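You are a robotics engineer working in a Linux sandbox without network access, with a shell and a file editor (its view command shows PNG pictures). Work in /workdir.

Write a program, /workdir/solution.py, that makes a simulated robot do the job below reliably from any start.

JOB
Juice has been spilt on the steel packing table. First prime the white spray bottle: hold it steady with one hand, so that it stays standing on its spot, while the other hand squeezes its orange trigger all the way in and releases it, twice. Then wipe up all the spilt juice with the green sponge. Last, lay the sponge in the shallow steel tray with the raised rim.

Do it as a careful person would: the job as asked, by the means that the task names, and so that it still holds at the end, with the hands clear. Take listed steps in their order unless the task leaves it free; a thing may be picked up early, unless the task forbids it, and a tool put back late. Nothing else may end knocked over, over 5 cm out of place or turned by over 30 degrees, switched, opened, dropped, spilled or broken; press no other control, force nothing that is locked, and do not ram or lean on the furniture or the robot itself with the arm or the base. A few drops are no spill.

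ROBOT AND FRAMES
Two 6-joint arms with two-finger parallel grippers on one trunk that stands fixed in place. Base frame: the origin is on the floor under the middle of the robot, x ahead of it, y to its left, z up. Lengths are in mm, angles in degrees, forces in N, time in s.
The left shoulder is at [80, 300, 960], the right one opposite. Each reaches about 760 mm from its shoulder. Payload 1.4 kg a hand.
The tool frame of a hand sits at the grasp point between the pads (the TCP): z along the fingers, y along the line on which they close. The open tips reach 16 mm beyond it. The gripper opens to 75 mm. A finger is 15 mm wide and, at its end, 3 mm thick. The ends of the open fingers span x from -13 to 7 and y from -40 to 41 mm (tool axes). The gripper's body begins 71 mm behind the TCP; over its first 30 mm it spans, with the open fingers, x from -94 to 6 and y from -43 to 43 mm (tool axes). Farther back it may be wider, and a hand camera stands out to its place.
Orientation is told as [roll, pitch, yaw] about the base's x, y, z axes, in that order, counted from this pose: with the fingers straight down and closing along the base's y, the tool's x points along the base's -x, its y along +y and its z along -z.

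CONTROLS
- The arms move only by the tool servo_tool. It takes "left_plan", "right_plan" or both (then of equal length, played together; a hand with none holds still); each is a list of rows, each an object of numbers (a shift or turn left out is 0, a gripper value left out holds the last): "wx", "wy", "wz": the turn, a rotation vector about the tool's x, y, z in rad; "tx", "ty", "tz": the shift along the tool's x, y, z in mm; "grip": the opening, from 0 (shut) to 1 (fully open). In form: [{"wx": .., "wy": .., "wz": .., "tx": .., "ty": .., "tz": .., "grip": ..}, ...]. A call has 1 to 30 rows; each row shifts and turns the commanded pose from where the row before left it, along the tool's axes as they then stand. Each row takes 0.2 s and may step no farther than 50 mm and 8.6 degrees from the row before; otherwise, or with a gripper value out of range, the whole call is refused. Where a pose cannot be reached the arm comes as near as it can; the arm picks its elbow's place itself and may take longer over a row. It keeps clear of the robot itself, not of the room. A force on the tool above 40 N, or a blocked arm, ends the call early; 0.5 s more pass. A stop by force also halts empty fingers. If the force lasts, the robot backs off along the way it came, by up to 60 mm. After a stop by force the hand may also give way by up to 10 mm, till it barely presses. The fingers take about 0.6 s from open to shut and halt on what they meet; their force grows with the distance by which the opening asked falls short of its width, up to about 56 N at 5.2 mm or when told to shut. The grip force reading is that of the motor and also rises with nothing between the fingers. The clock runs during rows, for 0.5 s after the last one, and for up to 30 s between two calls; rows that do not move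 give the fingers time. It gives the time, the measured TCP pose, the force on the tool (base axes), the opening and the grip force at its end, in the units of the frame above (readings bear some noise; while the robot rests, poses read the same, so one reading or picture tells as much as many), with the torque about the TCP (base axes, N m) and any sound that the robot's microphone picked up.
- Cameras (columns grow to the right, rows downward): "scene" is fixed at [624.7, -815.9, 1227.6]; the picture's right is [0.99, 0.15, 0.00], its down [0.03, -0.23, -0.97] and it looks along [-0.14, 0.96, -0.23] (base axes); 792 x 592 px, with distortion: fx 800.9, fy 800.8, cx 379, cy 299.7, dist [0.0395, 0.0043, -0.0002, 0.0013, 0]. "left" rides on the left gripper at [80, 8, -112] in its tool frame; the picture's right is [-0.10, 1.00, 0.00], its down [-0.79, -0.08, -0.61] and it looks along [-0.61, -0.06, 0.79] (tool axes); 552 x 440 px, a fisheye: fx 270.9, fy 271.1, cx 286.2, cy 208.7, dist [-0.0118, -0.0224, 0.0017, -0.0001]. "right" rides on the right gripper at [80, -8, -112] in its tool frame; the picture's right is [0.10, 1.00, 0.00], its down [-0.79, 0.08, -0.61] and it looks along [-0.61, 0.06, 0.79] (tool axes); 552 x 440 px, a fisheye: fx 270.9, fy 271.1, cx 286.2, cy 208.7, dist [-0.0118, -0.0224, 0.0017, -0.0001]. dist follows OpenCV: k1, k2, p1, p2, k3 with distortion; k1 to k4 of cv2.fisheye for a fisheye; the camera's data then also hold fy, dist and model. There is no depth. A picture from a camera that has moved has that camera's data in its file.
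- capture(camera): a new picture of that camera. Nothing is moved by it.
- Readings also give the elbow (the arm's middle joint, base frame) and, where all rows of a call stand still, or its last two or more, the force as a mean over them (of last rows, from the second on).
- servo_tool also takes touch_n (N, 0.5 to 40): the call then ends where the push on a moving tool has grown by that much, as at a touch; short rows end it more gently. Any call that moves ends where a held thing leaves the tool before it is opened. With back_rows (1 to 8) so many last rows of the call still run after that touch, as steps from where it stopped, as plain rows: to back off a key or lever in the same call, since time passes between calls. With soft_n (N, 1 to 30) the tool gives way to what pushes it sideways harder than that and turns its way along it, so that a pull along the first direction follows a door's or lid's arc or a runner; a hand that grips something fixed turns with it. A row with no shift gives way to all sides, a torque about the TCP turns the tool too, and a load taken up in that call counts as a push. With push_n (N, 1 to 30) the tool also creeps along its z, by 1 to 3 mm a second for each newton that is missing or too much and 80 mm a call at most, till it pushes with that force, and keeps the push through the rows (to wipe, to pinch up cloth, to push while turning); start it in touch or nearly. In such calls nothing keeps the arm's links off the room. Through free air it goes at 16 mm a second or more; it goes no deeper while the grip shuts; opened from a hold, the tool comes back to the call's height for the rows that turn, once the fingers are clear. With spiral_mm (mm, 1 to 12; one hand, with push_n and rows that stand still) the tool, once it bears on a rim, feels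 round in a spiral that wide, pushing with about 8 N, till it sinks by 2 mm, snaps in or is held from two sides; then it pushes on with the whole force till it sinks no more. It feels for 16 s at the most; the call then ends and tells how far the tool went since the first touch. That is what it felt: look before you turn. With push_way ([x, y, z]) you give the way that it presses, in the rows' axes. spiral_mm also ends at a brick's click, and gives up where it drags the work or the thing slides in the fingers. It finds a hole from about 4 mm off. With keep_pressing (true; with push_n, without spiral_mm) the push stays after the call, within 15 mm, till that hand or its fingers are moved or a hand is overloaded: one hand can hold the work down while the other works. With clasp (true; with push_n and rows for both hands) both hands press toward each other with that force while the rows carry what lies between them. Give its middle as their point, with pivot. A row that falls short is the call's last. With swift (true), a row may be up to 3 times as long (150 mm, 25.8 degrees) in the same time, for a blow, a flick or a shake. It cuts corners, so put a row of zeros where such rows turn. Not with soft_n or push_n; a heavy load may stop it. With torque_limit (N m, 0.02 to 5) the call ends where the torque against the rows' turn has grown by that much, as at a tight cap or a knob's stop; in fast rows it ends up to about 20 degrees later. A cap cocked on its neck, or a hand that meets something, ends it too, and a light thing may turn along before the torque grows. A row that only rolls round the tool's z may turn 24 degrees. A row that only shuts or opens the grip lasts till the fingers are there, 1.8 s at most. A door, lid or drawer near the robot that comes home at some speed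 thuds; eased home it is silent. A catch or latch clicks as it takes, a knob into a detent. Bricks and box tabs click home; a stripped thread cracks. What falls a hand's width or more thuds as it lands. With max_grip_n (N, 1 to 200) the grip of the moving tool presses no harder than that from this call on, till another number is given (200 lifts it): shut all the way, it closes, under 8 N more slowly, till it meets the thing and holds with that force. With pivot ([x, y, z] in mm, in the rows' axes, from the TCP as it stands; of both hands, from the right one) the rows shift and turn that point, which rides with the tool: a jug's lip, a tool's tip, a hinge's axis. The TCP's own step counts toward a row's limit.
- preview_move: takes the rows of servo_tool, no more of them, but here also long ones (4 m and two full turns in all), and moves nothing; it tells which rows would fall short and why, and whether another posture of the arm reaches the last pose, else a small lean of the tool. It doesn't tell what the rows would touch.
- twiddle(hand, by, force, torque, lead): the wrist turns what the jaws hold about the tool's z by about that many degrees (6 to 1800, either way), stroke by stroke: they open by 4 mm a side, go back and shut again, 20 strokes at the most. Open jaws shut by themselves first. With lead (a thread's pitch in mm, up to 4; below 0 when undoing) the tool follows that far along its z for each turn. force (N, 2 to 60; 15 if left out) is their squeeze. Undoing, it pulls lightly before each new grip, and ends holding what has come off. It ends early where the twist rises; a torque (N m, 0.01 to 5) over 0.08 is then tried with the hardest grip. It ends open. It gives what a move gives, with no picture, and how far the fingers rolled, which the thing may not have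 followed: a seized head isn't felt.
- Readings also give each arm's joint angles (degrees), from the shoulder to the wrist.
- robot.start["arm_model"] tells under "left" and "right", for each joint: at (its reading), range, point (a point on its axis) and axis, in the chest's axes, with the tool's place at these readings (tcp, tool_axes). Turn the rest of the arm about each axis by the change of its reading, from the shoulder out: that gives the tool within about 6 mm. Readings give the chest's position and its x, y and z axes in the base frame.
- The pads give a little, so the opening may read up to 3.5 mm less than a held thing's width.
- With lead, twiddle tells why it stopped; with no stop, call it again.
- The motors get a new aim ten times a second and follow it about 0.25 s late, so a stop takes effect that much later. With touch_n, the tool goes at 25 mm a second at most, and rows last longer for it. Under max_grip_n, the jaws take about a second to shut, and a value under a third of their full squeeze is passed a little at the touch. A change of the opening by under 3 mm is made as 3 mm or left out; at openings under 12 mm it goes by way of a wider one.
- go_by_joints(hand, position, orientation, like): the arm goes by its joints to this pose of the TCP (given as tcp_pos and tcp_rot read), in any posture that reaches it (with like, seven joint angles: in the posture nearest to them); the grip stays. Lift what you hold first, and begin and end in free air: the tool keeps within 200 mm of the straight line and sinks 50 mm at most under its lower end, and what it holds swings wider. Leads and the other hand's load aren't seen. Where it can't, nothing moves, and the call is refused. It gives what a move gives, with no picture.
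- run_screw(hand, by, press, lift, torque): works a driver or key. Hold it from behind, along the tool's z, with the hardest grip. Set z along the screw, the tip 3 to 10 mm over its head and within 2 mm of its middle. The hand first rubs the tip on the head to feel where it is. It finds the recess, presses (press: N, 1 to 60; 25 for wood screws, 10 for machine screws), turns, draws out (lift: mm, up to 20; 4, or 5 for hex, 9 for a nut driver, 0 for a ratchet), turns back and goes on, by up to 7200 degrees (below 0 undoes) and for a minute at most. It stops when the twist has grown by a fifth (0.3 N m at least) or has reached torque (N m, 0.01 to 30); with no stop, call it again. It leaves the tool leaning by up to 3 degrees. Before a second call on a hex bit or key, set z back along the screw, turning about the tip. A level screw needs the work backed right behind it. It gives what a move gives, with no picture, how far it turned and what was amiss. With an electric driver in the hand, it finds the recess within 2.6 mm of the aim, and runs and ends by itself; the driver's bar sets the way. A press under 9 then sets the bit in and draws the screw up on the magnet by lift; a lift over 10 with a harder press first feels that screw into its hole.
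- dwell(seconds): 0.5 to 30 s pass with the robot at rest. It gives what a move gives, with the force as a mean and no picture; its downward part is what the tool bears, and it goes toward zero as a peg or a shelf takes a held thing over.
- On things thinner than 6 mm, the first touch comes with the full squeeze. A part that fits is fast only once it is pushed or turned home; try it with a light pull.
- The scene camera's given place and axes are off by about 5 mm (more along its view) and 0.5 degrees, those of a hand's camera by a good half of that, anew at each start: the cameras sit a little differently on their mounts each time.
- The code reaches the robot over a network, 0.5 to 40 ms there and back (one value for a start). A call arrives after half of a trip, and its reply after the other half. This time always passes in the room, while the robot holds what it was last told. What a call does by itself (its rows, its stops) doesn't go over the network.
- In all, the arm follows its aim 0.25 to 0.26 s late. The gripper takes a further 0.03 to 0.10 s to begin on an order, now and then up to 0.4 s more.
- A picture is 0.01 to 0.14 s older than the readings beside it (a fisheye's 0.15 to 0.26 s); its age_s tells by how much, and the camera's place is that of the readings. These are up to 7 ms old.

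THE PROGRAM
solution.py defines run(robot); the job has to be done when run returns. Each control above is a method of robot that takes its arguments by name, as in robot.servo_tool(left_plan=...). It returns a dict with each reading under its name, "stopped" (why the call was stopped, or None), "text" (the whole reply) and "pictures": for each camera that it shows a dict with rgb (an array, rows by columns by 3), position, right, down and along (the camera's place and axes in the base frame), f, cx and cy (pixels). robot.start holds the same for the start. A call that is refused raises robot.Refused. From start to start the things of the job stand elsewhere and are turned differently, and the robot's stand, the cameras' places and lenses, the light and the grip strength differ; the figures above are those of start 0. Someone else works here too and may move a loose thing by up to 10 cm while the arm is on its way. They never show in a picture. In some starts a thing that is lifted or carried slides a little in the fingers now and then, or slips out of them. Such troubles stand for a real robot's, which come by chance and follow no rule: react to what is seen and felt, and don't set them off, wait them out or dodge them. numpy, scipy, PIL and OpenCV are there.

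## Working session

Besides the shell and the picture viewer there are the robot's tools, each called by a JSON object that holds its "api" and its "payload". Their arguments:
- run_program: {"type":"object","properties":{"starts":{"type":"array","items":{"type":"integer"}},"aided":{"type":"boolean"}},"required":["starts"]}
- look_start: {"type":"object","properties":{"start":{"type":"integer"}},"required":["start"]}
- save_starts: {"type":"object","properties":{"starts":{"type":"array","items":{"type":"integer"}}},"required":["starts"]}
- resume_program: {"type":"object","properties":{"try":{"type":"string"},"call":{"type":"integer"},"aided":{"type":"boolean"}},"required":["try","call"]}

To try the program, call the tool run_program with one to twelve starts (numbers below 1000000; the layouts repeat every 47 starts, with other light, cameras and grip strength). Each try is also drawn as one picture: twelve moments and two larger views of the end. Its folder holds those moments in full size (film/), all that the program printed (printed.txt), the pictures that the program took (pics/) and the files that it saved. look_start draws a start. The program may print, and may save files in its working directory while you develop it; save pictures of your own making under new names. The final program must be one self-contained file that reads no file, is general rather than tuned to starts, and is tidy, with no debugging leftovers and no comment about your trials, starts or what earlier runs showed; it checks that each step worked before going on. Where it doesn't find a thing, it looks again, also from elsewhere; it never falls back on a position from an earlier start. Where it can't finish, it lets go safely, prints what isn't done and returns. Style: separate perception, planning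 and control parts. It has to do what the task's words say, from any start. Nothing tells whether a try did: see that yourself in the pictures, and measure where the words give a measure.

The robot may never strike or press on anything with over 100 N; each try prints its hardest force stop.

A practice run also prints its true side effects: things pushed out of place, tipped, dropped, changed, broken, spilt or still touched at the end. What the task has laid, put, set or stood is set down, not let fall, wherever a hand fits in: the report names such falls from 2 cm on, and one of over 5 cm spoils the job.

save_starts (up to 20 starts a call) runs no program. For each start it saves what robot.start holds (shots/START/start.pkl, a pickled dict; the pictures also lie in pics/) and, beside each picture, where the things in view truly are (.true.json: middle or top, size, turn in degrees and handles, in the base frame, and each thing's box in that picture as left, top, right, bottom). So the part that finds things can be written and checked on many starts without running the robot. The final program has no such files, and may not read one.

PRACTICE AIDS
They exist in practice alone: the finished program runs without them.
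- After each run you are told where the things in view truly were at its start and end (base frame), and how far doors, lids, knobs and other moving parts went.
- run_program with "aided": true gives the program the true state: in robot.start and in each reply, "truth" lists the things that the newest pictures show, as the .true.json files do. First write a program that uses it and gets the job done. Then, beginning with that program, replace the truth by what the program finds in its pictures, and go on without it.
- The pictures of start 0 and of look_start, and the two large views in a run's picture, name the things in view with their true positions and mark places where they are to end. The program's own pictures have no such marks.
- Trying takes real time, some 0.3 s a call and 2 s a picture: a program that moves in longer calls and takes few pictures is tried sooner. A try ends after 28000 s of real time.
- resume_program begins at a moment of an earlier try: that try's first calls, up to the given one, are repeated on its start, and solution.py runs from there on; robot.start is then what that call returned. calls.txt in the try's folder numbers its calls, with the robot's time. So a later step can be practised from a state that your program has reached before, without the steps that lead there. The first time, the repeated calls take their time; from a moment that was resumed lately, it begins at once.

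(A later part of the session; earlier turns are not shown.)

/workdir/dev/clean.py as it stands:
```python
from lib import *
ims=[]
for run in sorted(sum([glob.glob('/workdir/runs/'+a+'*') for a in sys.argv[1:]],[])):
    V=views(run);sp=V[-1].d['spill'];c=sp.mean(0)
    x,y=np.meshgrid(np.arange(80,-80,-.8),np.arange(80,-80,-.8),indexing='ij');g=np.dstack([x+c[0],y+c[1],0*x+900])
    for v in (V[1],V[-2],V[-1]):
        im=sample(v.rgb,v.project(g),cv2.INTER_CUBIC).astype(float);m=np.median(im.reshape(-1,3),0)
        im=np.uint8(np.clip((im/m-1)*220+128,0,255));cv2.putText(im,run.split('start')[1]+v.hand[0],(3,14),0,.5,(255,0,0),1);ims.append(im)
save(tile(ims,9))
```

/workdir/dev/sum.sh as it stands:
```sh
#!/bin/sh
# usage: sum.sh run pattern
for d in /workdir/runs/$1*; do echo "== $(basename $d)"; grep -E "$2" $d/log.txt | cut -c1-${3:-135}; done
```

{"api": "run_program", "payload": {"starts": [300,301,302,303,304,305,306,307,308,309,310,311]}}

```text
start 300: the program ran to its end; ended at 271 s after 165 calls; force stops 0; side effects: none; picture: runs/020_start300/film.png
truly, at the start (base frame, mm): spray bottle middle [604.0, 139.0, 1035.0], turned 110.0 degrees; third spray bottle trigger middle [616.0, 104.0, 1125.0], turned to -0.0 degrees (shut 0.0, open 20.0); sponge middle [480.0, 80.0, 915.0]; shallow steel tray middle [618.0, -260.0, 911.0], turned 0.0 degrees; label scale print button middle [585.0, -538.0, 919.0], slid to -0.0 (shut 0.0, open 3.0); label scale tare button middle [585.0, -572.0, 919.0], slid to -0.0 (shut 0.0, open 3.0); label scale middle [695.0, -480.0, 909.0], turned -90.0 degrees
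truly, at the end (base frame, mm): spray bottle middle [604.0, 140.0, 1035.0], turned 109.0 degrees; third spray bottle trigger middle [616.0, 105.0, 1125.0], turned to -0.0 degrees (shut 0.0, open 20.0); sponge middle [615.0, -258.0, 919.0]; shallow steel tray middle [618.0, -260.0, 911.0], turned 0.0 degrees
truly, parts that move: third spray bottle trigger turns from 0 (shut) to 20 (open) degrees: -0 at the start, -0 to 20 on the way, -0 at the end; label scale print button slides from 0 (shut) to 3 (open) mm: -0 at the start, -0 to -0 on the way, -0 at the end; label scale tare button slides from 0 (shut) to 3 (open) mm: -0 at the start, -0 to -0 on the way, -0 at the end; bag sealer bar turns from 0 (shut) to 22 (open) degrees: 22 at the start, 22 to 22 on the way, 22 at the end; stopcock turns from 90 (shut) to 0 (open) degrees: 0 at the start, 0 to 0 on the way, 0 at the end; label scale pan slides from 0 (shut) to 9 (open) mm: 0.2 at the start, 0.2 to 0.2 on the way, 0.2 at the end
Done.
cpu 59.1 calls 166

start 301: the program ran to its end; ended at 357 s after 227 calls; force stops 0; side effects: none; picture: runs/020_start301/film.png
truly, at the start (base frame, mm): spray bottle middle [653.0, 205.0, 1035.0], turned 166.0 degrees; third spray bottle trigger middle [689.0, 196.0, 1125.0], turned to -0.0 degrees (shut 0.0, open 20.0); sponge middle [530.0, 130.0, 915.0]; shallow steel tray middle [589.0, -210.0, 911.0], turned -172.0 degrees; label scale print button middle [585.0, -488.0, 919.0], slid to -0.0 (shut 0.0, open 3.0); label scale tare button middle [585.0, -522.0, 919.0], slid to -0.0 (shut 0.0, open 3.0); label scale middle [695.0, -430.0, 909.0], turned -90.0 degrees; label scale pan middle [719.0, -430.0, 929.0], slid to 0.2 (shut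 0.0, open 9.0); rye loaf middle [528.0, -700.0, 937.0], turned 20.0 degrees
truly, at the end (base frame, mm): spray bottle middle [646.0, 214.0, 1035.0], turned 167.0 degrees; third spray bottle trigger middle [682.0, 206.0, 1125.0], turned to -0.0 degrees (shut 0.0, open 20.0); sponge middle [593.0, -207.0, 919.0]; shallow steel tray middle [589.0, -210.0, 911.0], turned -172.0 degrees; label scale print button middle [585.0, -488.0, 919.0], slid to -0.0 (shut 0.0, open 3.0); label scale tare button middle [585.0, -522.0, 919.0], slid to -0.0 (shut 0.0, open 3.0)
truly, parts that move: third spray bottle trigger turns from 0 (shut) to 20 (open) degrees: -0 at the start, -0 to 20 on the way, -0 at the end; label scale print button slides from 0 (shut) to 3 (open) mm: -0 at the start, -0 to -0 on the way, -0 at the end; label scale tare button slides from 0 (shut) to 3 (open) mm: -0 at the start, -0 to -0 on the way, -0 at the end; label scale pan slides from 0 (shut) to 9 (open) mm: 0.2 at the start, 0.2 to 0.2 on the way, 0.2 at the end; bag sealer bar turns from 0 (shut) to 22 (open) degrees: 22 at the start, 22 to 22 on the way, 22 at the end; stopcock turns from 90 (shut) to 0 (open) degrees: 0 at the start, 0 to 0 on the way, 0 at the end
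The two hands cannot both get at the bottle as it stands; for the priming it is moved by 0 mm and turned by 60 degrees.
Done.
cpu 71.1 calls 228

start 302: the program ran to its end; ended at 259 s after 159 calls; force stops 0; side effects: none; picture: runs/020_start302/film.png
truly, at the start (base frame, mm): spray bottle middle [589.0, 205.0, 1035.0], turned 5.0 degrees; third spray bottle trigger middle [552.0, 202.0, 1125.0], turned to -0.0 degrees (shut 0.0, open 20.0); sponge middle [480.0, 130.0, 915.0]; shallow steel tray middle [574.0, -202.0, 911.0], turned -88.0 degrees; label scale print button middle [603.0, -488.0, 919.0], slid to -0.0 (shut 0.0, open 3.0); label scale tare button middle [603.0, -522.0, 919.0], slid to -0.0 (shut 0.0, open 3.0); label scale middle [713.0, -430.0, 909.0], turned -90.0 degrees
truly, at the end (base frame, mm): spray bottle middle [589.0, 205.0, 1035.0], turned 5.0 degrees; third spray bottle trigger middle [552.0, 201.0, 1125.0], turned to -0.0 degrees (shut 0.0, open 20.0); sponge middle [574.0, -195.0, 919.0]; shallow steel tray middle [574.0, -202.0, 911.0], turned -88.0 degrees; bag sealer bar middle [763.0, 23.0, 1019.0], turned to 22.0 degrees (shut 0.0, open 22.0); label scale print button middle [603.0, -488.0, 919.0], slid to -0.0 (shut 0.0, open 3.0)
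truly, parts that move: third spray bottle trigger turns from 0 (shut) to 20 (open) degrees: -0 at the start, -0 to 20 on the way, -0 at the end; label scale print button slides from 0 (shut) to 3 (open) mm: -0 at the start, -0 to -0 on the way, -0 at the end; label scale tare button slides from 0 (shut) to 3 (open) mm: -0 at the start, -0 to -0 on the way, -0 at the end; bag sealer bar turns from 0 (shut) to 22 (open) degrees: 22 at the start, 22 to 22 on the way, 22 at the end; label scale pan slides from 0 (shut) to 9 (open) mm: 0.2 at the start, 0.2 to 0.2 on the way, 0.2 at the end
Done.
cpu 59.0 calls 160

start 303: the program ran to its end; ended at 334 s after 211 calls; force stops 0; side effects: none; picture: runs/020_start303/film.png
truly, at the start (base frame, mm): spray bottle middle [615.0, 215.0, 1035.0], turned -166.0 degrees; third spray bottle trigger middle [651.0, 223.0, 1125.0], turned to -0.0 degrees (shut 0.0, open 20.0); sponge middle [480.0, 130.0, 915.0]; shallow steel tray middle [600.0, -203.0, 911.0], turned -108.0 degrees; label scale print button middle [567.0, -521.0, 919.0], slid to -0.0 (shut 0.0, open 3.0); label scale tare button middle [567.0, -555.0, 919.0], slid to -0.0 (shut 0.0, open 3.0); label scale middle [677.0, -463.0, 909.0], turned -90.0 degrees; label scale pan middle [701.0, -463.0, 929.0], slid to 0.2 (shut 0.0, open 9.0)
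truly, at the end (base frame, mm): spray bottle middle [617.0, 214.0, 1035.0], turned -165.0 degrees; third spray bottle trigger middle [652.0, 224.0, 1125.0], turned to -0.0 degrees (shut 0.0, open 20.0); sponge middle [606.0, -199.0, 919.0]; shallow steel tray middle [600.0, -203.0, 911.0], turned -108.0 degrees; bag sealer bar middle [763.0, 23.0, 1019.0], turned to 22.0 degrees (shut 0.0, open 22.0); label scale print button middle [567.0, -521.0, 919.0], slid to -0.0 (shut 0.0, open 3.0)
truly, parts that move: third spray bottle trigger turns from 0 (shut) to 20 (open) degrees: -0 at the start, -0 to 20 on the way, -0 at the end; label scale print button slides from 0 (shut) to 3 (open) mm: -0 at the start, -0 to -0 on the way, -0 at the end; label scale tare button slides from 0 (shut) to 3 (open) mm: -0 at the start, -0 to -0 on the way, -0 at the end; label scale pan slides from 0 (shut) to 9 (open) mm: 0.2 at the start, 0.2 to 0.2 on the way, 0.2 at the end; bag sealer bar turns from 0 (shut) to 22 (open) degrees: 22 at the start, 22 to 22 on the way, 22 at the end; stopcock turns from 90 (shut) to 0 (open) degrees: 0 at the start, 0 to 0 on the way, 0 at the end
The two hands cannot both get at the bottle as it stands; for the priming it is moved by 0 mm and turned by 45 degrees.
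Done.
cpu 74.8 calls 212

start 304: the program ran to its end; ended at 466 s after 297 calls; force stops 0; side effects: none; picture: runs/020_start304/film.png
truly, at the start (base frame, mm): spray bottle middle [819.0, 215.0, 1035.0], turned -159.0 degrees; third spray bottle trigger middle [854.0, 228.0, 1125.0], turned to -0.0 degrees (shut 0.0, open 20.0); sponge middle [480.0, 130.0, 915.0]; shallow steel tray middle [609.0, -217.0, 911.0], turned 176.0 degrees; label scale print button middle [596.0, -488.0, 919.0], slid to -0.0 (shut 0.0, open 3.0); label scale tare button middle [596.0, -522.0, 919.0], slid to -0.0 (shut 0.0, open 3.0); label scale middle [706.0, -430.0, 909.0], turned -90.0 degrees; label scale pan middle [730.0, -430.0, 929.0], slid to 0.2 (shut 0.0, open 9.0)
truly, at the end (base frame, mm): spray bottle middle [816.0, 222.0, 1035.0], turned -170.0 degrees; third spray bottle trigger middle [852.0, 228.0, 1125.0], turned to -0.0 degrees (shut 0.0, open 20.0); sponge middle [607.0, -207.0, 919.0]; shallow steel tray middle [609.0, -217.0, 911.0], turned 176.0 degrees; bag sealer bar middle [763.0, 23.0, 1019.0], turned to 22.0 degrees (shut 0.0, open 22.0); label scale print button middle [596.0, -488.0, 919.0], slid to -0.0 (shut 0.0, open 3.0)
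truly, parts that move: third spray bottle trigger turns from 0 (shut) to 20 (open) degrees: -0 at the start, -0 to 20 on the way, -0 at the end; label scale print button slides from 0 (shut) to 3 (open) mm: -0 at the start, -0 to -0 on the way, -0 at the end; label scale tare button slides from 0 (shut) to 3 (open) mm: -0 at the start, -0 to -0 on the way, -0 at the end; label scale pan slides from 0 (shut) to 9 (open) mm: 0.2 at the start, 0.2 to 0.2 on the way, 0.2 at the end; bag sealer bar turns from 0 (shut) to 22 (open) degrees: 22 at the start, 22 to 22 on the way, 22 at the end; stopcock turns from 90 (shut) to 0 (open) degrees: 0 at the start, 0 to 0 on the way, 0 at the end
The two hands cannot both get at the bottle as it stands; for the priming it is moved by 148 mm and turned by 15 degrees.
Done.
cpu 82.3 calls 298

start 305: the program ran to its end; ended at 319 s after 198 calls; force stops 0; side effects: none; picture: runs/020_start305/film.png
truly, at the start (base frame, mm): spray bottle middle [585.0, 192.0, 1035.0], turned 162.0 degrees; third spray bottle trigger middle [620.0, 181.0, 1125.0], turned to -0.0 degrees (shut 0.0, open 20.0); sponge middle [430.0, 130.0, 915.0]; shallow steel tray middle [574.0, -184.0, 911.0], turned 162.0 degrees; label scale print button middle [555.0, -488.0, 919.0], slid to -0.0 (shut 0.0, open 3.0); label scale tare button middle [555.0, -522.0, 919.0], slid to -0.0 (shut 0.0, open 3.0); label scale middle [665.0, -430.0, 909.0], turned -90.0 degrees; label scale pan middle [689.0, -430.0, 929.0], slid to 0.2 (shut 0.0, open 9.0); bag sealer bar middle [713.0, 23.0, 1019.0], turned to 22.0 degrees (shut 0.0, open 22.0); rye loaf middle [498.0, -700.0, 937.0], turned 20.0 degrees
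truly, at the end (base frame, mm): spray bottle middle [585.0, 190.0, 1035.0], turned 161.0 degrees; third spray bottle trigger middle [619.0, 178.0, 1125.0], turned to -0.0 degrees (shut 0.0, open 20.0); sponge middle [584.0, -174.0, 919.0]; shallow steel tray middle [574.0, -184.0, 911.0], turned 162.0 degrees; bag sealer bar middle [713.0, 23.0, 1019.0], turned to 22.0 degrees (shut 0.0, open 22.0); label scale print button middle [555.0, -488.0, 919.0], slid to -0.0 (shut 0.0, open 3.0); label scale tare button middle [555.0, -522.0, 919.0], slid to -0.0 (shut 0.0, open 3.0); label scale middle [665.0, -430.0, 909.0], turned -90.0 degrees; label scale pan middle [689.0, -430.0, 929.0], slid to 0.2 (shut 0.0, open 9.0)
truly, parts that move: third spray bottle trigger turns from 0 (shut) to 20 (open) degrees: -0 at the start, -0 to 20 on the way, -0 at the end; label scale print button slides from 0 (shut) to 3 (open) mm: -0 at the start, -0 to -0 on the way, -0 at the end; label scale tare button slides from 0 (shut) to 3 (open) mm: -0 at the start, -0 to -0 on the way, -0 at the end; label scale pan slides from 0 (shut) to 9 (open) mm: 0.2 at the start, 0.2 to 0.2 on the way, 0.2 at the end; bag sealer bar turns from 0 (shut) to 22 (open) degrees: 22 at the start, 22 to 22 on the way, 22 at the end; stopcock turns from 90 (shut) to 0 (open) degrees: 0 at the start, 0 to 0 on the way, 0 at the end
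wiping up the juice: some juice is left
Done.
cpu 73.1 calls 199

start 306: the program ran to its end; ended at 265 s after 161 calls; force stops 0; side effects: none; picture: runs/020_start306/film.png
truly, at the start (base frame, mm): spray bottle middle [698.0, 178.0, 1035.0], turned -126.0 degrees; third spray bottle trigger middle [720.0, 208.0, 1125.0], turned to -0.0 degrees (shut 0.0, open 20.0); sponge middle [480.0, 130.0, 915.0]; shallow steel tray middle [560.0, -196.0, 911.0], turned -14.0 degrees; label scale print button middle [534.0, -488.0, 919.0], slid to -0.0 (shut 0.0, open 3.0); label scale tare button middle [534.0, -522.0, 919.0], slid to -0.0 (shut 0.0, open 3.0); label scale middle [644.0, -430.0, 909.0], turned -90.0 degrees; label scale pan middle [668.0, -430.0, 929.0], slid to 0.2 (shut 0.0, open 9.0); rye loaf middle [477.0, -700.0, 937.0], turned 20.0 degrees
truly, at the end (base frame, mm): spray bottle middle [701.0, 179.0, 1035.0], turned -131.0 degrees; third spray bottle trigger middle [726.0, 207.0, 1125.0], turned to -0.0 degrees (shut 0.0, open 20.0); sponge middle [565.0, -196.0, 919.0]; shallow steel tray middle [560.0, -196.0, 911.0], turned -14.0 degrees; label scale print button middle [534.0, -488.0, 919.0], slid to -0.0 (shut 0.0, open 3.0); label scale tare button middle [534.0, -522.0, 919.0], slid to -0.0 (shut 0.0, open 3.0); label scale middle [644.0, -430.0, 909.0], turned -90.0 degrees; bag sealer bar middle [763.0, 23.0, 1019.0], turned to 22.0 degrees (shut 0.0, open 22.0); label scale pan middle [668.0, -430.0, 929.0], slid to 0.2 (shut 0.0, open 9.0)
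truly, parts that move: third spray bottle trigger turns from 0 (shut) to 20 (open) degrees: -0 at the start, -0 to 20 on the way, -0 at the end; label scale print button slides from 0 (shut) to 3 (open) mm: -0 at the start, -0 to -0 on the way, -0 at the end; label scale tare button slides from 0 (shut) to 3 (open) mm: -0 at the start, -0 to -0 on the way, -0 at the end; label scale pan slides from 0 (shut) to 9 (open) mm: 0.2 at the start, 0.2 to 0.2 on the way, 0.2 at the end; bag sealer bar turns from 0 (shut) to 22 (open) degrees: 22 at the start, 22 to 22 on the way, 22 at the end; stopcock turns from 90 (shut) to 0 (open) degrees: 0 at the start, 0 to 0 on the way, 0 at the end
Done.
cpu 52.3 calls 162

start 307: the program ran to its end; ended at 259 s after 155 calls; force stops 0; side effects: none; picture: runs/020_start307/film.png
truly, at the start (base frame, mm): spray bottle middle [568.0, 179.0, 1035.0], turned -59.0 degrees; third spray bottle trigger middle [549.0, 211.0, 1125.0], turned to -0.0 degrees (shut 0.0, open 20.0); sponge middle [430.0, 130.0, 915.0]; shallow steel tray middle [552.0, -196.0, 911.0], turned -86.0 degrees; label scale print button middle [543.0, -488.0, 919.0], slid to -0.0 (shut 0.0, open 3.0); label scale tare button middle [543.0, -522.0, 919.0], slid to -0.0 (shut 0.0, open 3.0); label scale middle [653.0, -430.0, 909.0], turned -90.0 degrees; label scale pan middle [677.0, -430.0, 929.0], slid to 0.2 (shut 0.0, open 9.0); rye loaf middle [486.0, -700.0, 937.0], turned 20.0 degrees; bag sealer bar middle [713.0, 23.0, 1019.0], turned to 22.0 degrees (shut 0.0, open 22.0)
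truly, at the end (base frame, mm): spray bottle middle [568.0, 179.0, 1035.0], turned -60.0 degrees; third spray bottle trigger middle [549.0, 211.0, 1125.0], turned to -0.0 degrees (shut 0.0, open 20.0); sponge middle [550.0, -192.0, 919.0]; shallow steel tray middle [552.0, -196.0, 911.0], turned -86.0 degrees; bag sealer bar middle [713.0, 23.0, 1019.0], turned to 22.0 degrees (shut 0.0, open 22.0); label scale print button middle [543.0, -488.0, 919.0], slid to -0.0 (shut 0.0, open 3.0); label scale tare button middle [543.0, -522.0, 919.0], slid to -0.0 (shut 0.0, open 3.0); label scale middle [653.0, -430.0, 909.0], turned -90.0 degrees; label scale pan middle [677.0, -430.0, 929.0], slid to 0.2 (shut 0.0, open 9.0)
truly, parts that move: third spray bottle trigger turns from 0 (shut) to 20 (open) degrees: -0 at the start, -0 to 20 on the way, -0 at the end; label scale print button slides from 0 (shut) to 3 (open) mm: -0 at the start, -0 to -0 on the way, -0 at the end; label scale tare button slides from 0 (shut) to 3 (open) mm: -0 at the start, -0 to -0 on the way, -0 at the end; label scale pan slides from 0 (shut) to 9 (open) mm: 0.2 at the start, 0.2 to 0.2 on the way, 0.2 at the end; bag sealer bar turns from 0 (shut) to 22 (open) degrees: 22 at the start, 22 to 22 on the way, 22 at the end; stopcock turns from 90 (shut) to 0 (open) degrees: 0 at the start, 0 to 0 on the way, 0 at the end
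Done.
cpu 58.8 calls 156

start 308: the program ran to its end; ended at 694 s after 468 calls; force stops 0; side effects: none; picture: runs/020_start308/film.png
truly, at the start (base frame, mm): spray bottle middle [753.0, 169.0, 1035.0], turned -105.0 degrees; third spray bottle trigger middle [762.0, 205.0, 1125.0], turned to -0.0 degrees (shut 0.0, open 20.0); sponge middle [530.0, 130.0, 915.0]; shallow steel tray middle [564.0, -195.0, 911.0], turned 86.0 degrees; label scale print button middle [582.0, -488.0, 919.0], slid to -0.0 (shut 0.0, open 3.0); label scale tare button middle [582.0, -522.0, 919.0], slid to -0.0 (shut 0.0, open 3.0); label scale middle [692.0, -430.0, 909.0], turned -90.0 degrees; label scale pan middle [716.0, -430.0, 929.0], slid to 0.2 (shut 0.0, open 9.0); rye loaf middle [525.0, -700.0, 937.0], turned 20.0 degrees
truly, at the end (base frame, mm): spray bottle middle [761.0, 165.0, 1035.0], turned -103.0 degrees; third spray bottle trigger middle [769.0, 201.0, 1125.0], turned to -0.0 degrees (shut 0.0, open 20.0); sponge middle [562.0, -189.0, 919.0]; shallow steel tray middle [564.0, -195.0, 911.0], turned 86.0 degrees; label scale print button middle [582.0, -488.0, 919.0], slid to -0.0 (shut 0.0, open 3.0); label scale tare button middle [582.0, -522.0, 919.0], slid to -0.0 (shut 0.0, open 3.0)
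truly, parts that move: third spray bottle trigger turns from 0 (shut) to 20 (open) degrees: -0 at the start, -0 to 20 on the way, -0 at the end; label scale print button slides from 0 (shut) to 3 (open) mm: -0 at the start, -0 to -0 on the way, -0 at the end; label scale tare button slides from 0 (shut) to 3 (open) mm: -0 at the start, -0 to -0 on the way, -0 at the end; label scale pan slides from 0 (shut) to 9 (open) mm: 0.2 at the start, 0.2 to 0.2 on the way, 0.2 at the end; bag sealer bar turns from 0 (shut) to 22 (open) degrees: 22 at the start, 22 to 22 on the way, 22 at the end; stopcock turns from 90 (shut) to 0 (open) degrees: 0 at the start, 0 to 0 on the way, 0 at the end
The two hands cannot both get at the bottle as it stands; for the priming it is moved by 36 mm and turned by 30 degrees.
priming the bottle: the right hand did not get to the bottle
The two hands cannot both get at the bottle as it stands; for the priming it is moved by 9 mm and turned by 2 degrees.
priming the bottle: the bottle is not in the hand
The two hands cannot both get at the bottle as it stands; for the priming it is moved by 71 mm and turned by 68 degrees.
priming the bottle: the right hand did not get to the bottle
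The two hands cannot both get at the bottle as it stands; for the priming it is moved by 18 mm and turned by 2 degrees.
Done.
cpu 119.2 calls 469

start 309: the program ran to its end; ended at 258 s after 156 calls; force stops 0; side effects: none; picture: runs/020_start309/film.png
truly, at the start (base frame, mm): spray bottle middle [595.0, 126.0, 1035.0], turned -2.0 degrees; third spray bottle trigger middle [558.0, 127.0, 1125.0], turned to -0.0 degrees (shut 0.0, open 20.0); sponge middle [430.0, 180.0, 915.0]; shallow steel tray middle [482.0, -154.0, 911.0], turned 174.0 degrees; label scale print button middle [558.0, -438.0, 919.0], slid to -0.0 (shut 0.0, open 3.0); label scale tare button middle [558.0, -472.0, 919.0], slid to -0.0 (shut 0.0, open 3.0); label scale middle [668.0, -380.0, 909.0], turned -90.0 degrees; label scale pan middle [692.0, -380.0, 929.0], slid to 0.2 (shut 0.0, open 9.0); rye loaf middle [501.0, -650.0, 937.0], turned 20.0 degrees
truly, at the end (base frame, mm): spray bottle middle [595.0, 127.0, 1035.0], turned -2.0 degrees; third spray bottle trigger middle [558.0, 128.0, 1125.0], turned to -0.0 degrees (shut 0.0, open 20.0); sponge middle [488.0, -155.0, 919.0]; shallow steel tray middle [482.0, -154.0, 911.0], turned 174.0 degrees; bag sealer bar middle [713.0, 73.0, 1019.0], turned to 22.0 degrees (shut 0.0, open 22.0); label scale print button middle [558.0, -438.0, 919.0], slid to -0.0 (shut 0.0, open 3.0); label scale tare button middle [558.0, -472.0, 919.0], slid to -0.0 (shut 0.0, open 3.0); label scale middle [668.0, -380.0, 909.0], turned -90.0 degrees; label scale pan middle [692.0, -380.0, 929.0], slid to 0.2 (shut 0.0, open 9.0)
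truly, parts that move: third spray bottle trigger turns from 0 (shut) to 20 (open) degrees: -0 at the start, -0 to 20 on the way, -0 at the end; label scale print button slides from 0 (shut) to 3 (open) mm: -0 at the start, -0 to -0 on the way, -0 at the end; label scale tare button slides from 0 (shut) to 3 (open) mm: -0 at the start, -0 to -0 on the way, -0 at the end; label scale pan slides from 0 (shut) to 9 (open) mm: 0.2 at the start, 0.2 to 0.2 on the way, 0.2 at the end; bag sealer bar turns from 0 (shut) to 22 (open) degrees: 22 at the start, 22 to 22 on the way, 22 at the end
Done.
cpu 61.1 calls 157

start 310: the program ran to its end; ended at 270 s after 166 calls; force stops 0; side effects: none; picture: runs/020_start310/film.png
truly, at the start (base frame, mm): spray bottle middle [568.0, 188.0, 1035.0], turned -161.0 degrees; third spray bottle trigger middle [603.0, 200.0, 1125.0], turned to -0.0 degrees (shut 0.0, open 20.0); sponge middle [430.0, 130.0, 915.0]; shallow steel tray middle [590.0, -177.0, 911.0], turned -176.0 degrees; label scale print button middle [552.0, -488.0, 919.0], slid to -0.0 (shut 0.0, open 3.0); label scale tare button middle [552.0, -522.0, 919.0], slid to -0.0 (shut 0.0, open 3.0); label scale middle [662.0, -430.0, 909.0], turned -90.0 degrees; label scale pan middle [686.0, -430.0, 929.0], slid to 0.2 (shut 0.0, open 9.0); rye loaf middle [495.0, -700.0, 937.0], turned 20.0 degrees; bag sealer bar middle [713.0, 23.0, 1019.0], turned to 22.0 degrees (shut 0.0, open 22.0)
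truly, at the end (base frame, mm): spray bottle middle [568.0, 189.0, 1035.0], turned -160.0 degrees; third spray bottle trigger middle [602.0, 202.0, 1125.0], turned to -0.0 degrees (shut 0.0, open 20.0); sponge middle [591.0, -169.0, 919.0]; shallow steel tray middle [590.0, -177.0, 911.0], turned -176.0 degrees; bag sealer bar middle [713.0, 23.0, 1019.0], turned to 22.0 degrees (shut 0.0, open 22.0); label scale print button middle [552.0, -488.0, 919.0], slid to -0.0 (shut 0.0, open 3.0); label scale tare button middle [552.0, -522.0, 919.0], slid to -0.0 (shut 0.0, open 3.0); label scale middle [662.0, -430.0, 909.0], turned -90.0 degrees; label scale pan middle [686.0, -430.0, 929.0], slid to 0.2 (shut 0.0, open 9.0)
truly, parts that move: third spray bottle trigger turns from 0 (shut) to 20 (open) degrees: -0 at the start, -0 to 20 on the way, -0 at the end; label scale print button slides from 0 (shut) to 3 (open) mm: -0 at the start, -0 to -0 on the way, -0 at the end; label scale tare button slides from 0 (shut) to 3 (open) mm: -0 at the start, -0 to -0 on the way, -0 at the end; label scale pan slides from 0 (shut) to 9 (open) mm: 0.2 at the start, 0.2 to 0.2 on the way, 0.2 at the end; bag sealer bar turns from 0 (shut) to 22 (open) degrees: 22 at the start, 22 to 22 on the way, 22 at the end; stopcock turns from 90 (shut) to 0 (open) degrees: 0 at the start, 0 to 0 on the way, 0 at the end
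Done.
cpu 64.3 calls 167

start 311: the program ran to its end; ended at 254 s after 158 calls; force stops 0; side effects: none; picture: runs/020_start311/film.png
truly, at the start (base frame, mm): spray bottle middle [642.0, 26.0, 1035.0], turned 128.0 degrees; third spray bottle trigger middle [664.0, -3.0, 1125.0], turned to -0.0 degrees (shut 0.0, open 20.0); sponge middle [430.0, 80.0, 915.0]; shallow steel tray middle [575.0, -255.0, 911.0], turned 175.0 degrees; label scale print button middle [566.0, -538.0, 919.0], slid to -0.0 (shut 0.0, open 3.0); label scale tare button middle [566.0, -572.0, 919.0], slid to -0.0 (shut 0.0, open 3.0); label scale middle [676.0, -480.0, 909.0], turned -90.0 degrees; label scale pan middle [700.0, -480.0, 929.0], slid to 0.2 (shut 0.0, open 9.0)
truly, at the end (base frame, mm): spray bottle middle [641.0, 26.0, 1035.0], turned 128.0 degrees; third spray bottle trigger middle [664.0, -3.0, 1125.0], turned to -0.0 degrees (shut 0.0, open 20.0); sponge middle [576.0, -257.0, 919.0]; shallow steel tray middle [575.0, -255.0, 911.0], turned 175.0 degrees; bag sealer bar middle [713.0, -27.0, 1019.0], turned to 22.0 degrees (shut 0.0, open 22.0)
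truly, parts that move: third spray bottle trigger turns from 0 (shut) to 20 (open) degrees: -0 at the start, -0 to 20 on the way, -0 at the end; label scale print button slides from 0 (shut) to 3 (open) mm: -0 at the start, -0 to -0 on the way, -0 at the end; label scale tare button slides from 0 (shut) to 3 (open) mm: -0 at the start, -0 to -0 on the way, -0 at the end; label scale pan slides from 0 (shut) to 9 (open) mm: 0.2 at the start, 0.2 to 0.2 on the way, 0.2 at the end; bag sealer bar turns from 0 (shut) to 22 (open) degrees: 22 at the start, 22 to 22 on the way, 22 at the end; stopcock turns from 90 (shut) to 0 (open) degrees: 0 at the start, 0 to 0 on the way, 0 at the end
Done.
cpu 59.3 calls 159
```

```bash
cd /workdir/dev && export OMP_NUM_THREADS=1 OPENBLAS_NUM_THREADS=1 && python3 clean.py 020 && ./sum.sh 020_start308 "SETBACK|plan|carry|hold|squeeze|servo stop|astray" 170 && ./sum.sh 020_start305 "inspect|SETBACK"
```

```text
== 020_start308
10 20s plan 7.97 right az-10 dip0 r0 z120 | az-97 dip-8 r0 z198
10 20s carry left az-80 dip0 r0 z187 [-32.  -16.  -29.8]
34 56s hold 27.59 31.3 31.8
62 96s plan 7.28 right az-10 dip0 r0 z120 | az-97 dip-16 r0 z202
98 140s SETBACK priming the bottle the right hand did not get to the bottle
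103 148s plan 7.9 right az-10 dip0 r0 z120 | az-97 dip-8 r0 z198
103 148s carry left az-80 dip-12 r0 z185 [-7.2  5.8 -1.7]
124 179s hold 27.59 30.2 32.6
135 192s SETBACK priming the bottle the bottle is not in the hand
142 202s plan 8.16 right az-10 dip0 r0 z120 | az-97 dip-16 r0 z202
142 202s carry left az-80 dip0 r0 z187 [ 59.1 -39.4 -67.9]
164 235s hold 27.59 31.6 32.0
193 278s plan 8.85 right az-10 dip0 r0 z120 | az-90 dip-8 r12 z204
225 320s SETBACK priming the bottle the right hand did not get to the bottle
230 328s plan 8.15 right az-10 dip0 r0 z120 | az-97 dip-16 r0 z202
230 328s carry left az-80 dip-12 r0 z185 [-12.8  12.3  -1.5]
252 361s hold 27.59 30.0 32.6
277 396s plan 6.72 right az-10 dip0 r0 z120 | az-97 dip-8 r0 z198
298 425s hold 49.3 51.0 16.0
301 430s squeeze az-97 dip-8 r0 z198
325 456s servo stop left stopped in row 1 (left hand): the held thing left the tool; the commanded pose is now the measured one []
326 457s servo stop left stopped in row 1 (left hand): the held thing left the tool; the commanded pose is now the measured one []
327 458s servo stop left stopped in row 1 (left hand): the held thing left the tool; the commanded pose is now the measured one []
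328 459s squeezed 64.9 51.3 49.5
334 466s servo stop left stopped in row 1 (left hand): the held thing left the tool; the commanded pose is now the measured one []
335 467s servo stop left stopped in row 1 (left hand): the held thing left the tool; the commanded pose is now the measured one []
336 468s servo stop left stopped in row 1 (left hand): the held thing left the tool; the commanded pose is now the measured one []
337 470s squeezed 64.9 50.5 40.8
351 494s astray 32.96 28.98
351 494s carry left az-80 dip0 r0 z187 [25.7 20.6 28.8]
373 525s hold 27.59 30.0 32.7
403 566s astray 7.69 2.85
457 675s servo stop right stopped in row 2 (right hand): the held thing left the tool; the commanded pose is now the measured one []
== 020_start305
95 136s inspect [1591, 1444] [1.0, 0.97] 0
133 206s inspect [54, 23] [1.0, 0.96] 0
133 206s SETBACK wiping up the juice some juice is left
135 206s inspect [56, 24] [1.0, 0.97] 0
168 268s inspect [0, 0] [1.0, 0.98] 0
```

View /tmp/v.png

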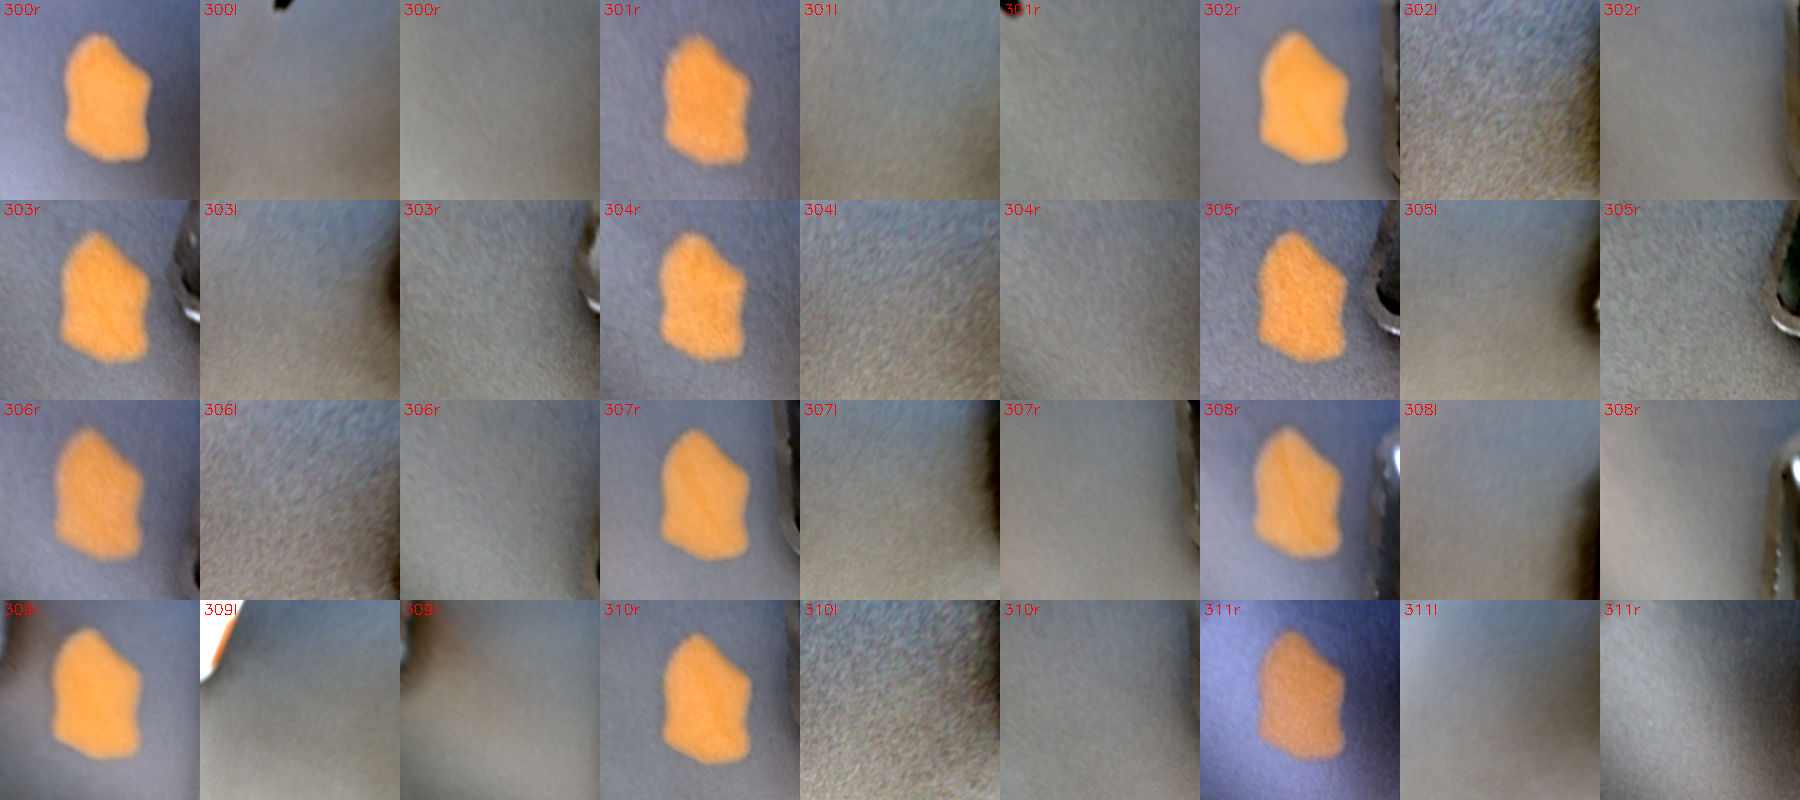

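```bash
cd /workdir/dev && export OMP_NUM_THREADS=1 OPENBLAS_NUM_THREADS=1 && cat pos.py && python3 pos.py 020_start308 l 120 140; python3 pos.py 020_start308 r 76 100
```

```text
from lib import *
run=glob.glob('/workdir/runs/'+sys.argv[1]+'*')[0];L=pickle.load(open(run+'/log.pkl','rb'));h={'l':'left','r':'right'}[sys.argv[2]];last=L[0][2]
for i,(n,k,r) in enumerate(L):
    if n=='servo_tool' and int(sys.argv[3])<=i<=int(sys.argv[4]) and (h+'_plan' in k or len(sys.argv)>5):
        T=rd(last,h);A=T.copy()
        for w in k.get(h+'_plan',[]): T=T@pose(turn([w['wx'],w['wy'],w['wz']]),(w['tx'],w['ty'],w['tz']))
        print(i,'ask',err(T,A)[:3].round().astype(int),np.array(r[h+'_tcp_pos']).round().astype(int),np.degrees(rq(r,h)),'sp',int(solve(h,rd(r,h))[1]),'F',np.round(r[h+'_ft_force']).astype(int),r[h+'_width'],r[h+'_finger_force'],'STOP' if r['stopped'] else '')
    if 'time_s' in r:last=r
121 ask [10 -7  3] [ 702  148 1113] [  6.2  40.7  80.7 -50.3  63.    8.5] sp 85 F [-7  1  0] 45.9 0.1 
123 ask [0 0 0] [ 702  148 1113] [  6.2  40.7  80.6 -50.1  63.    8.6] sp 85 F [-6  0  0] 40.0 0.0 
124 ask [0 0 0] [ 702  148 1112] [  6.2  40.9  80.6 -50.2  63.    8.5] sp 85 F [-6  0  0] 30.2 32.6 
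126 ask [-5  1 29] [ 704  147 1115] [  6.3  40.7  79.1 -47.3  62.9   8. ] sp 81 F [-1  0 -2] 30.2 32.0 
127 ask [ 0  0 13] [ 706  148 1116] [  6.2  40.4  77.9 -44.2  62.8   7.7] sp 78 F [-2  0 -5] 30.2 32.6 
128 ask [ 0  0 13] [ 707  147 1117] [  6.3  40.1  76.4 -40.7  62.8   7.3] sp 75 F [ 0  0 -6] 30.2 32.5 
129 ask [ 0  0 13] [ 708  149 1119] [  6.2  39.7  75.1 -37.1  62.8   7. ] sp 72 F [ 8  0 -6] 30.2 32.7 
130 ask [ 0  0 13] [ 709  149 1120] [  6.2  39.6  73.4 -33.4  63.    6.9] sp 68 F [ 2  0 -7] 30.2 32.7 
131 ask [ 1  0 13] [ 709  148 1121] [  6.2  39.5  71.7 -29.7  63.    6.9] sp 64 F [-3  2 -9] 30.2 32.7 
132 ask [ 1  0 13] [ 709  148 1122] [  6.2  39.3  69.7 -25.4  63.    6.9] sp 60 F [-1  0 -8] 30.2 33.2 
133 ask [-11   0 -14] [ 702  146 1119] [  6.3  39.7  78.6 -44.4  62.6   9.5] sp 80 F [ 1  0 -4] 30.2 32.2 
134 ask [ 1  6 10] [ 703  150 1119] [  6.   40.   78.9 -46.   62.7   9.1] sp 81 F [ 5  0 -5] 30.2 32.6 
135 ask [-2 -4 26] [ 702  147 1127] [  6.4  39.9  78.7 -47.4  63.    8.5] sp 80 F [-1  0 -8] 31.9 0.1 
136 ask [0 0 0] [ 700  148 1139] [  6.3  39.9  78.7 -50.5  62.9   7.8] sp 80 F [ 0  1 -8] 46.2 0.1 
137 ask [-73  45 -37] [ 627  191 1132] [  1.7  26.4 105.3 -67.4  58.6   9.8] sp 156 F [ 6  0 -5] 46.2 0.2 
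138 ask [ 0  0 -1] [ 622  188 1144] [  1.7  25.9 105.3 -69.7  58.1  10.5] sp 155 F [ 3 -1 -3] 74.8 0.1 
139 ask [-264   33   29] [ 349  221 1188] [ 19.  -40.2 116.3  25.4  98.6   6.8] sp 192 F [2 1 4] 75.1 0.1 
76 ask [ 2 -1  6] [ 685  103 1018] [ 31.5  61.9  46.3 -17.6  84.   -1.1] sp 20 F [-3 -2  1] 75.1 0.1 
77 ask [ 7  8 -4] [ 693  110 1019] [ 31.6  67.   36.2 -12.5  83.9  -0.7] sp 9 F [-8 -5  0] 75.1 0.0 
78 ask [ 0  0 -1] [ 693  110 1017] [ 31.7  67.4  35.6 -11.9  84.1  -0.7] sp 9 F [-13  -8  -1] 75.1 0.0 
79 ask [ 1 -1  4] [ 694  110 1018] [ 31.7  67.4  35.6 -12.1  84.1  -0.7] sp 9 F [-8 -5  0] 75.1 0.0 
81 ask [ 4  4 -4] [ 698  114 1019] [31.7 71.8 26.5 -7.5 83.9 -0.7] sp 3 F [3 1 2] 75.1 0.1 
82 ask [ 1 -1 -3] [ 698  114 1016] [31.7 71.9 26.2 -6.5 84.  -0.9] sp 3 F [-5 -3  0] 75.1 0.1 
83 ask [0 1 0] [ 698  114 1016] [31.7 72.  26.2 -6.8 84.  -0.6] sp 3 F [-2 -2  2] 75.1 0.1 
84 ask [0 0 0] [ 698  114 1016] [31.7 72.  26.8 -7.8 84.  -0.8] sp 3 F [0 0 1] 75.1 0.1 
85 ask [-1  0  1] [ 699  115 1011] [31.7 72.8 25.6 -6.7 84.  -0.8] sp 2 F [1 1 1] 75.1 0.0 
86 ask [-1  0  6] [ 699  115 1009] [31.7 72.9 25.8 -7.  84.  -0.6] sp 2 F [4 1 1] 75.1 0.1 
87 ask [-1  0  8] [ 698  115 1014] [31.7 72.8 25.1 -6.5 83.8 -0.6] sp 2 F [7 3 0] 75.1 0.0 
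88 ask [  3  -3 -15] [ 700  114 1009] [31.6 72.9 26.  -7.4 83.8 -0.6] sp 3 F [9 5 0] 75.1 0.1 
90 ask [ 0 -1  7] [ 699  113 1014] [31.7 72.8 24.6 -5.6 84.3 -0.8] sp 2 F [3 3 0] 75.1 0.1 
91 ask [1 0 2] [ 700  113 1017] [31.5 72.9 24.5 -6.4 83.9 -0.8] sp 2 F [0 0 1] 75.1 0.0 
92 ask [-2  3 -1] [ 699  115 1014] [31.7 72.9 25.1 -6.9 84.  -0.8] sp 2 F [3 2 0] 75.1 0.1 
93 ask [ 2 -3  2] [ 700  113 1014] [31.6 72.9 25.1 -6.9 84.4 -0.8] sp 2 F [-2 -3  0] 75.1 0.0 
94 ask [-3  3  2] [ 699  114 1013] [31.8 72.9 25.2 -6.6 84.2 -0.8] sp 2 F [-2 -2 -1] 75.1 0.0 
95 ask [ 3 -4  4] [ 701  112 1013] [31.5 72.9 25.1 -6.6 84.2 -0.8] sp 2 F [3 2 0] 75.1 0.1 
96 ask [-3  5  3] [ 699  115 1014] [31.8 72.8 25.1 -6.6 84.2 -0.8] sp 2 F [-2 -1 -1] 75.1 0.0 
97 ask [ 3 -5  2] [ 701  112 1014] [31.5 72.8 25.1 -6.7 84.1 -0.8] sp 2 F [10  6 -2] 75.1 0.0 
98 ask [  2  -1 -19] [ 701  112 1013] [31.5 72.8 25.5 -7.  84.  -0.8] sp 2 F [-1  0  1] 75.1 0.1 
99 ask [-66 -46  20] [ 636   67 1017] [ 31.   44.7  77.8 -31.1  83.8  -0.8] sp 78 F [ 6  4 -1] 75.1 0.1 
```

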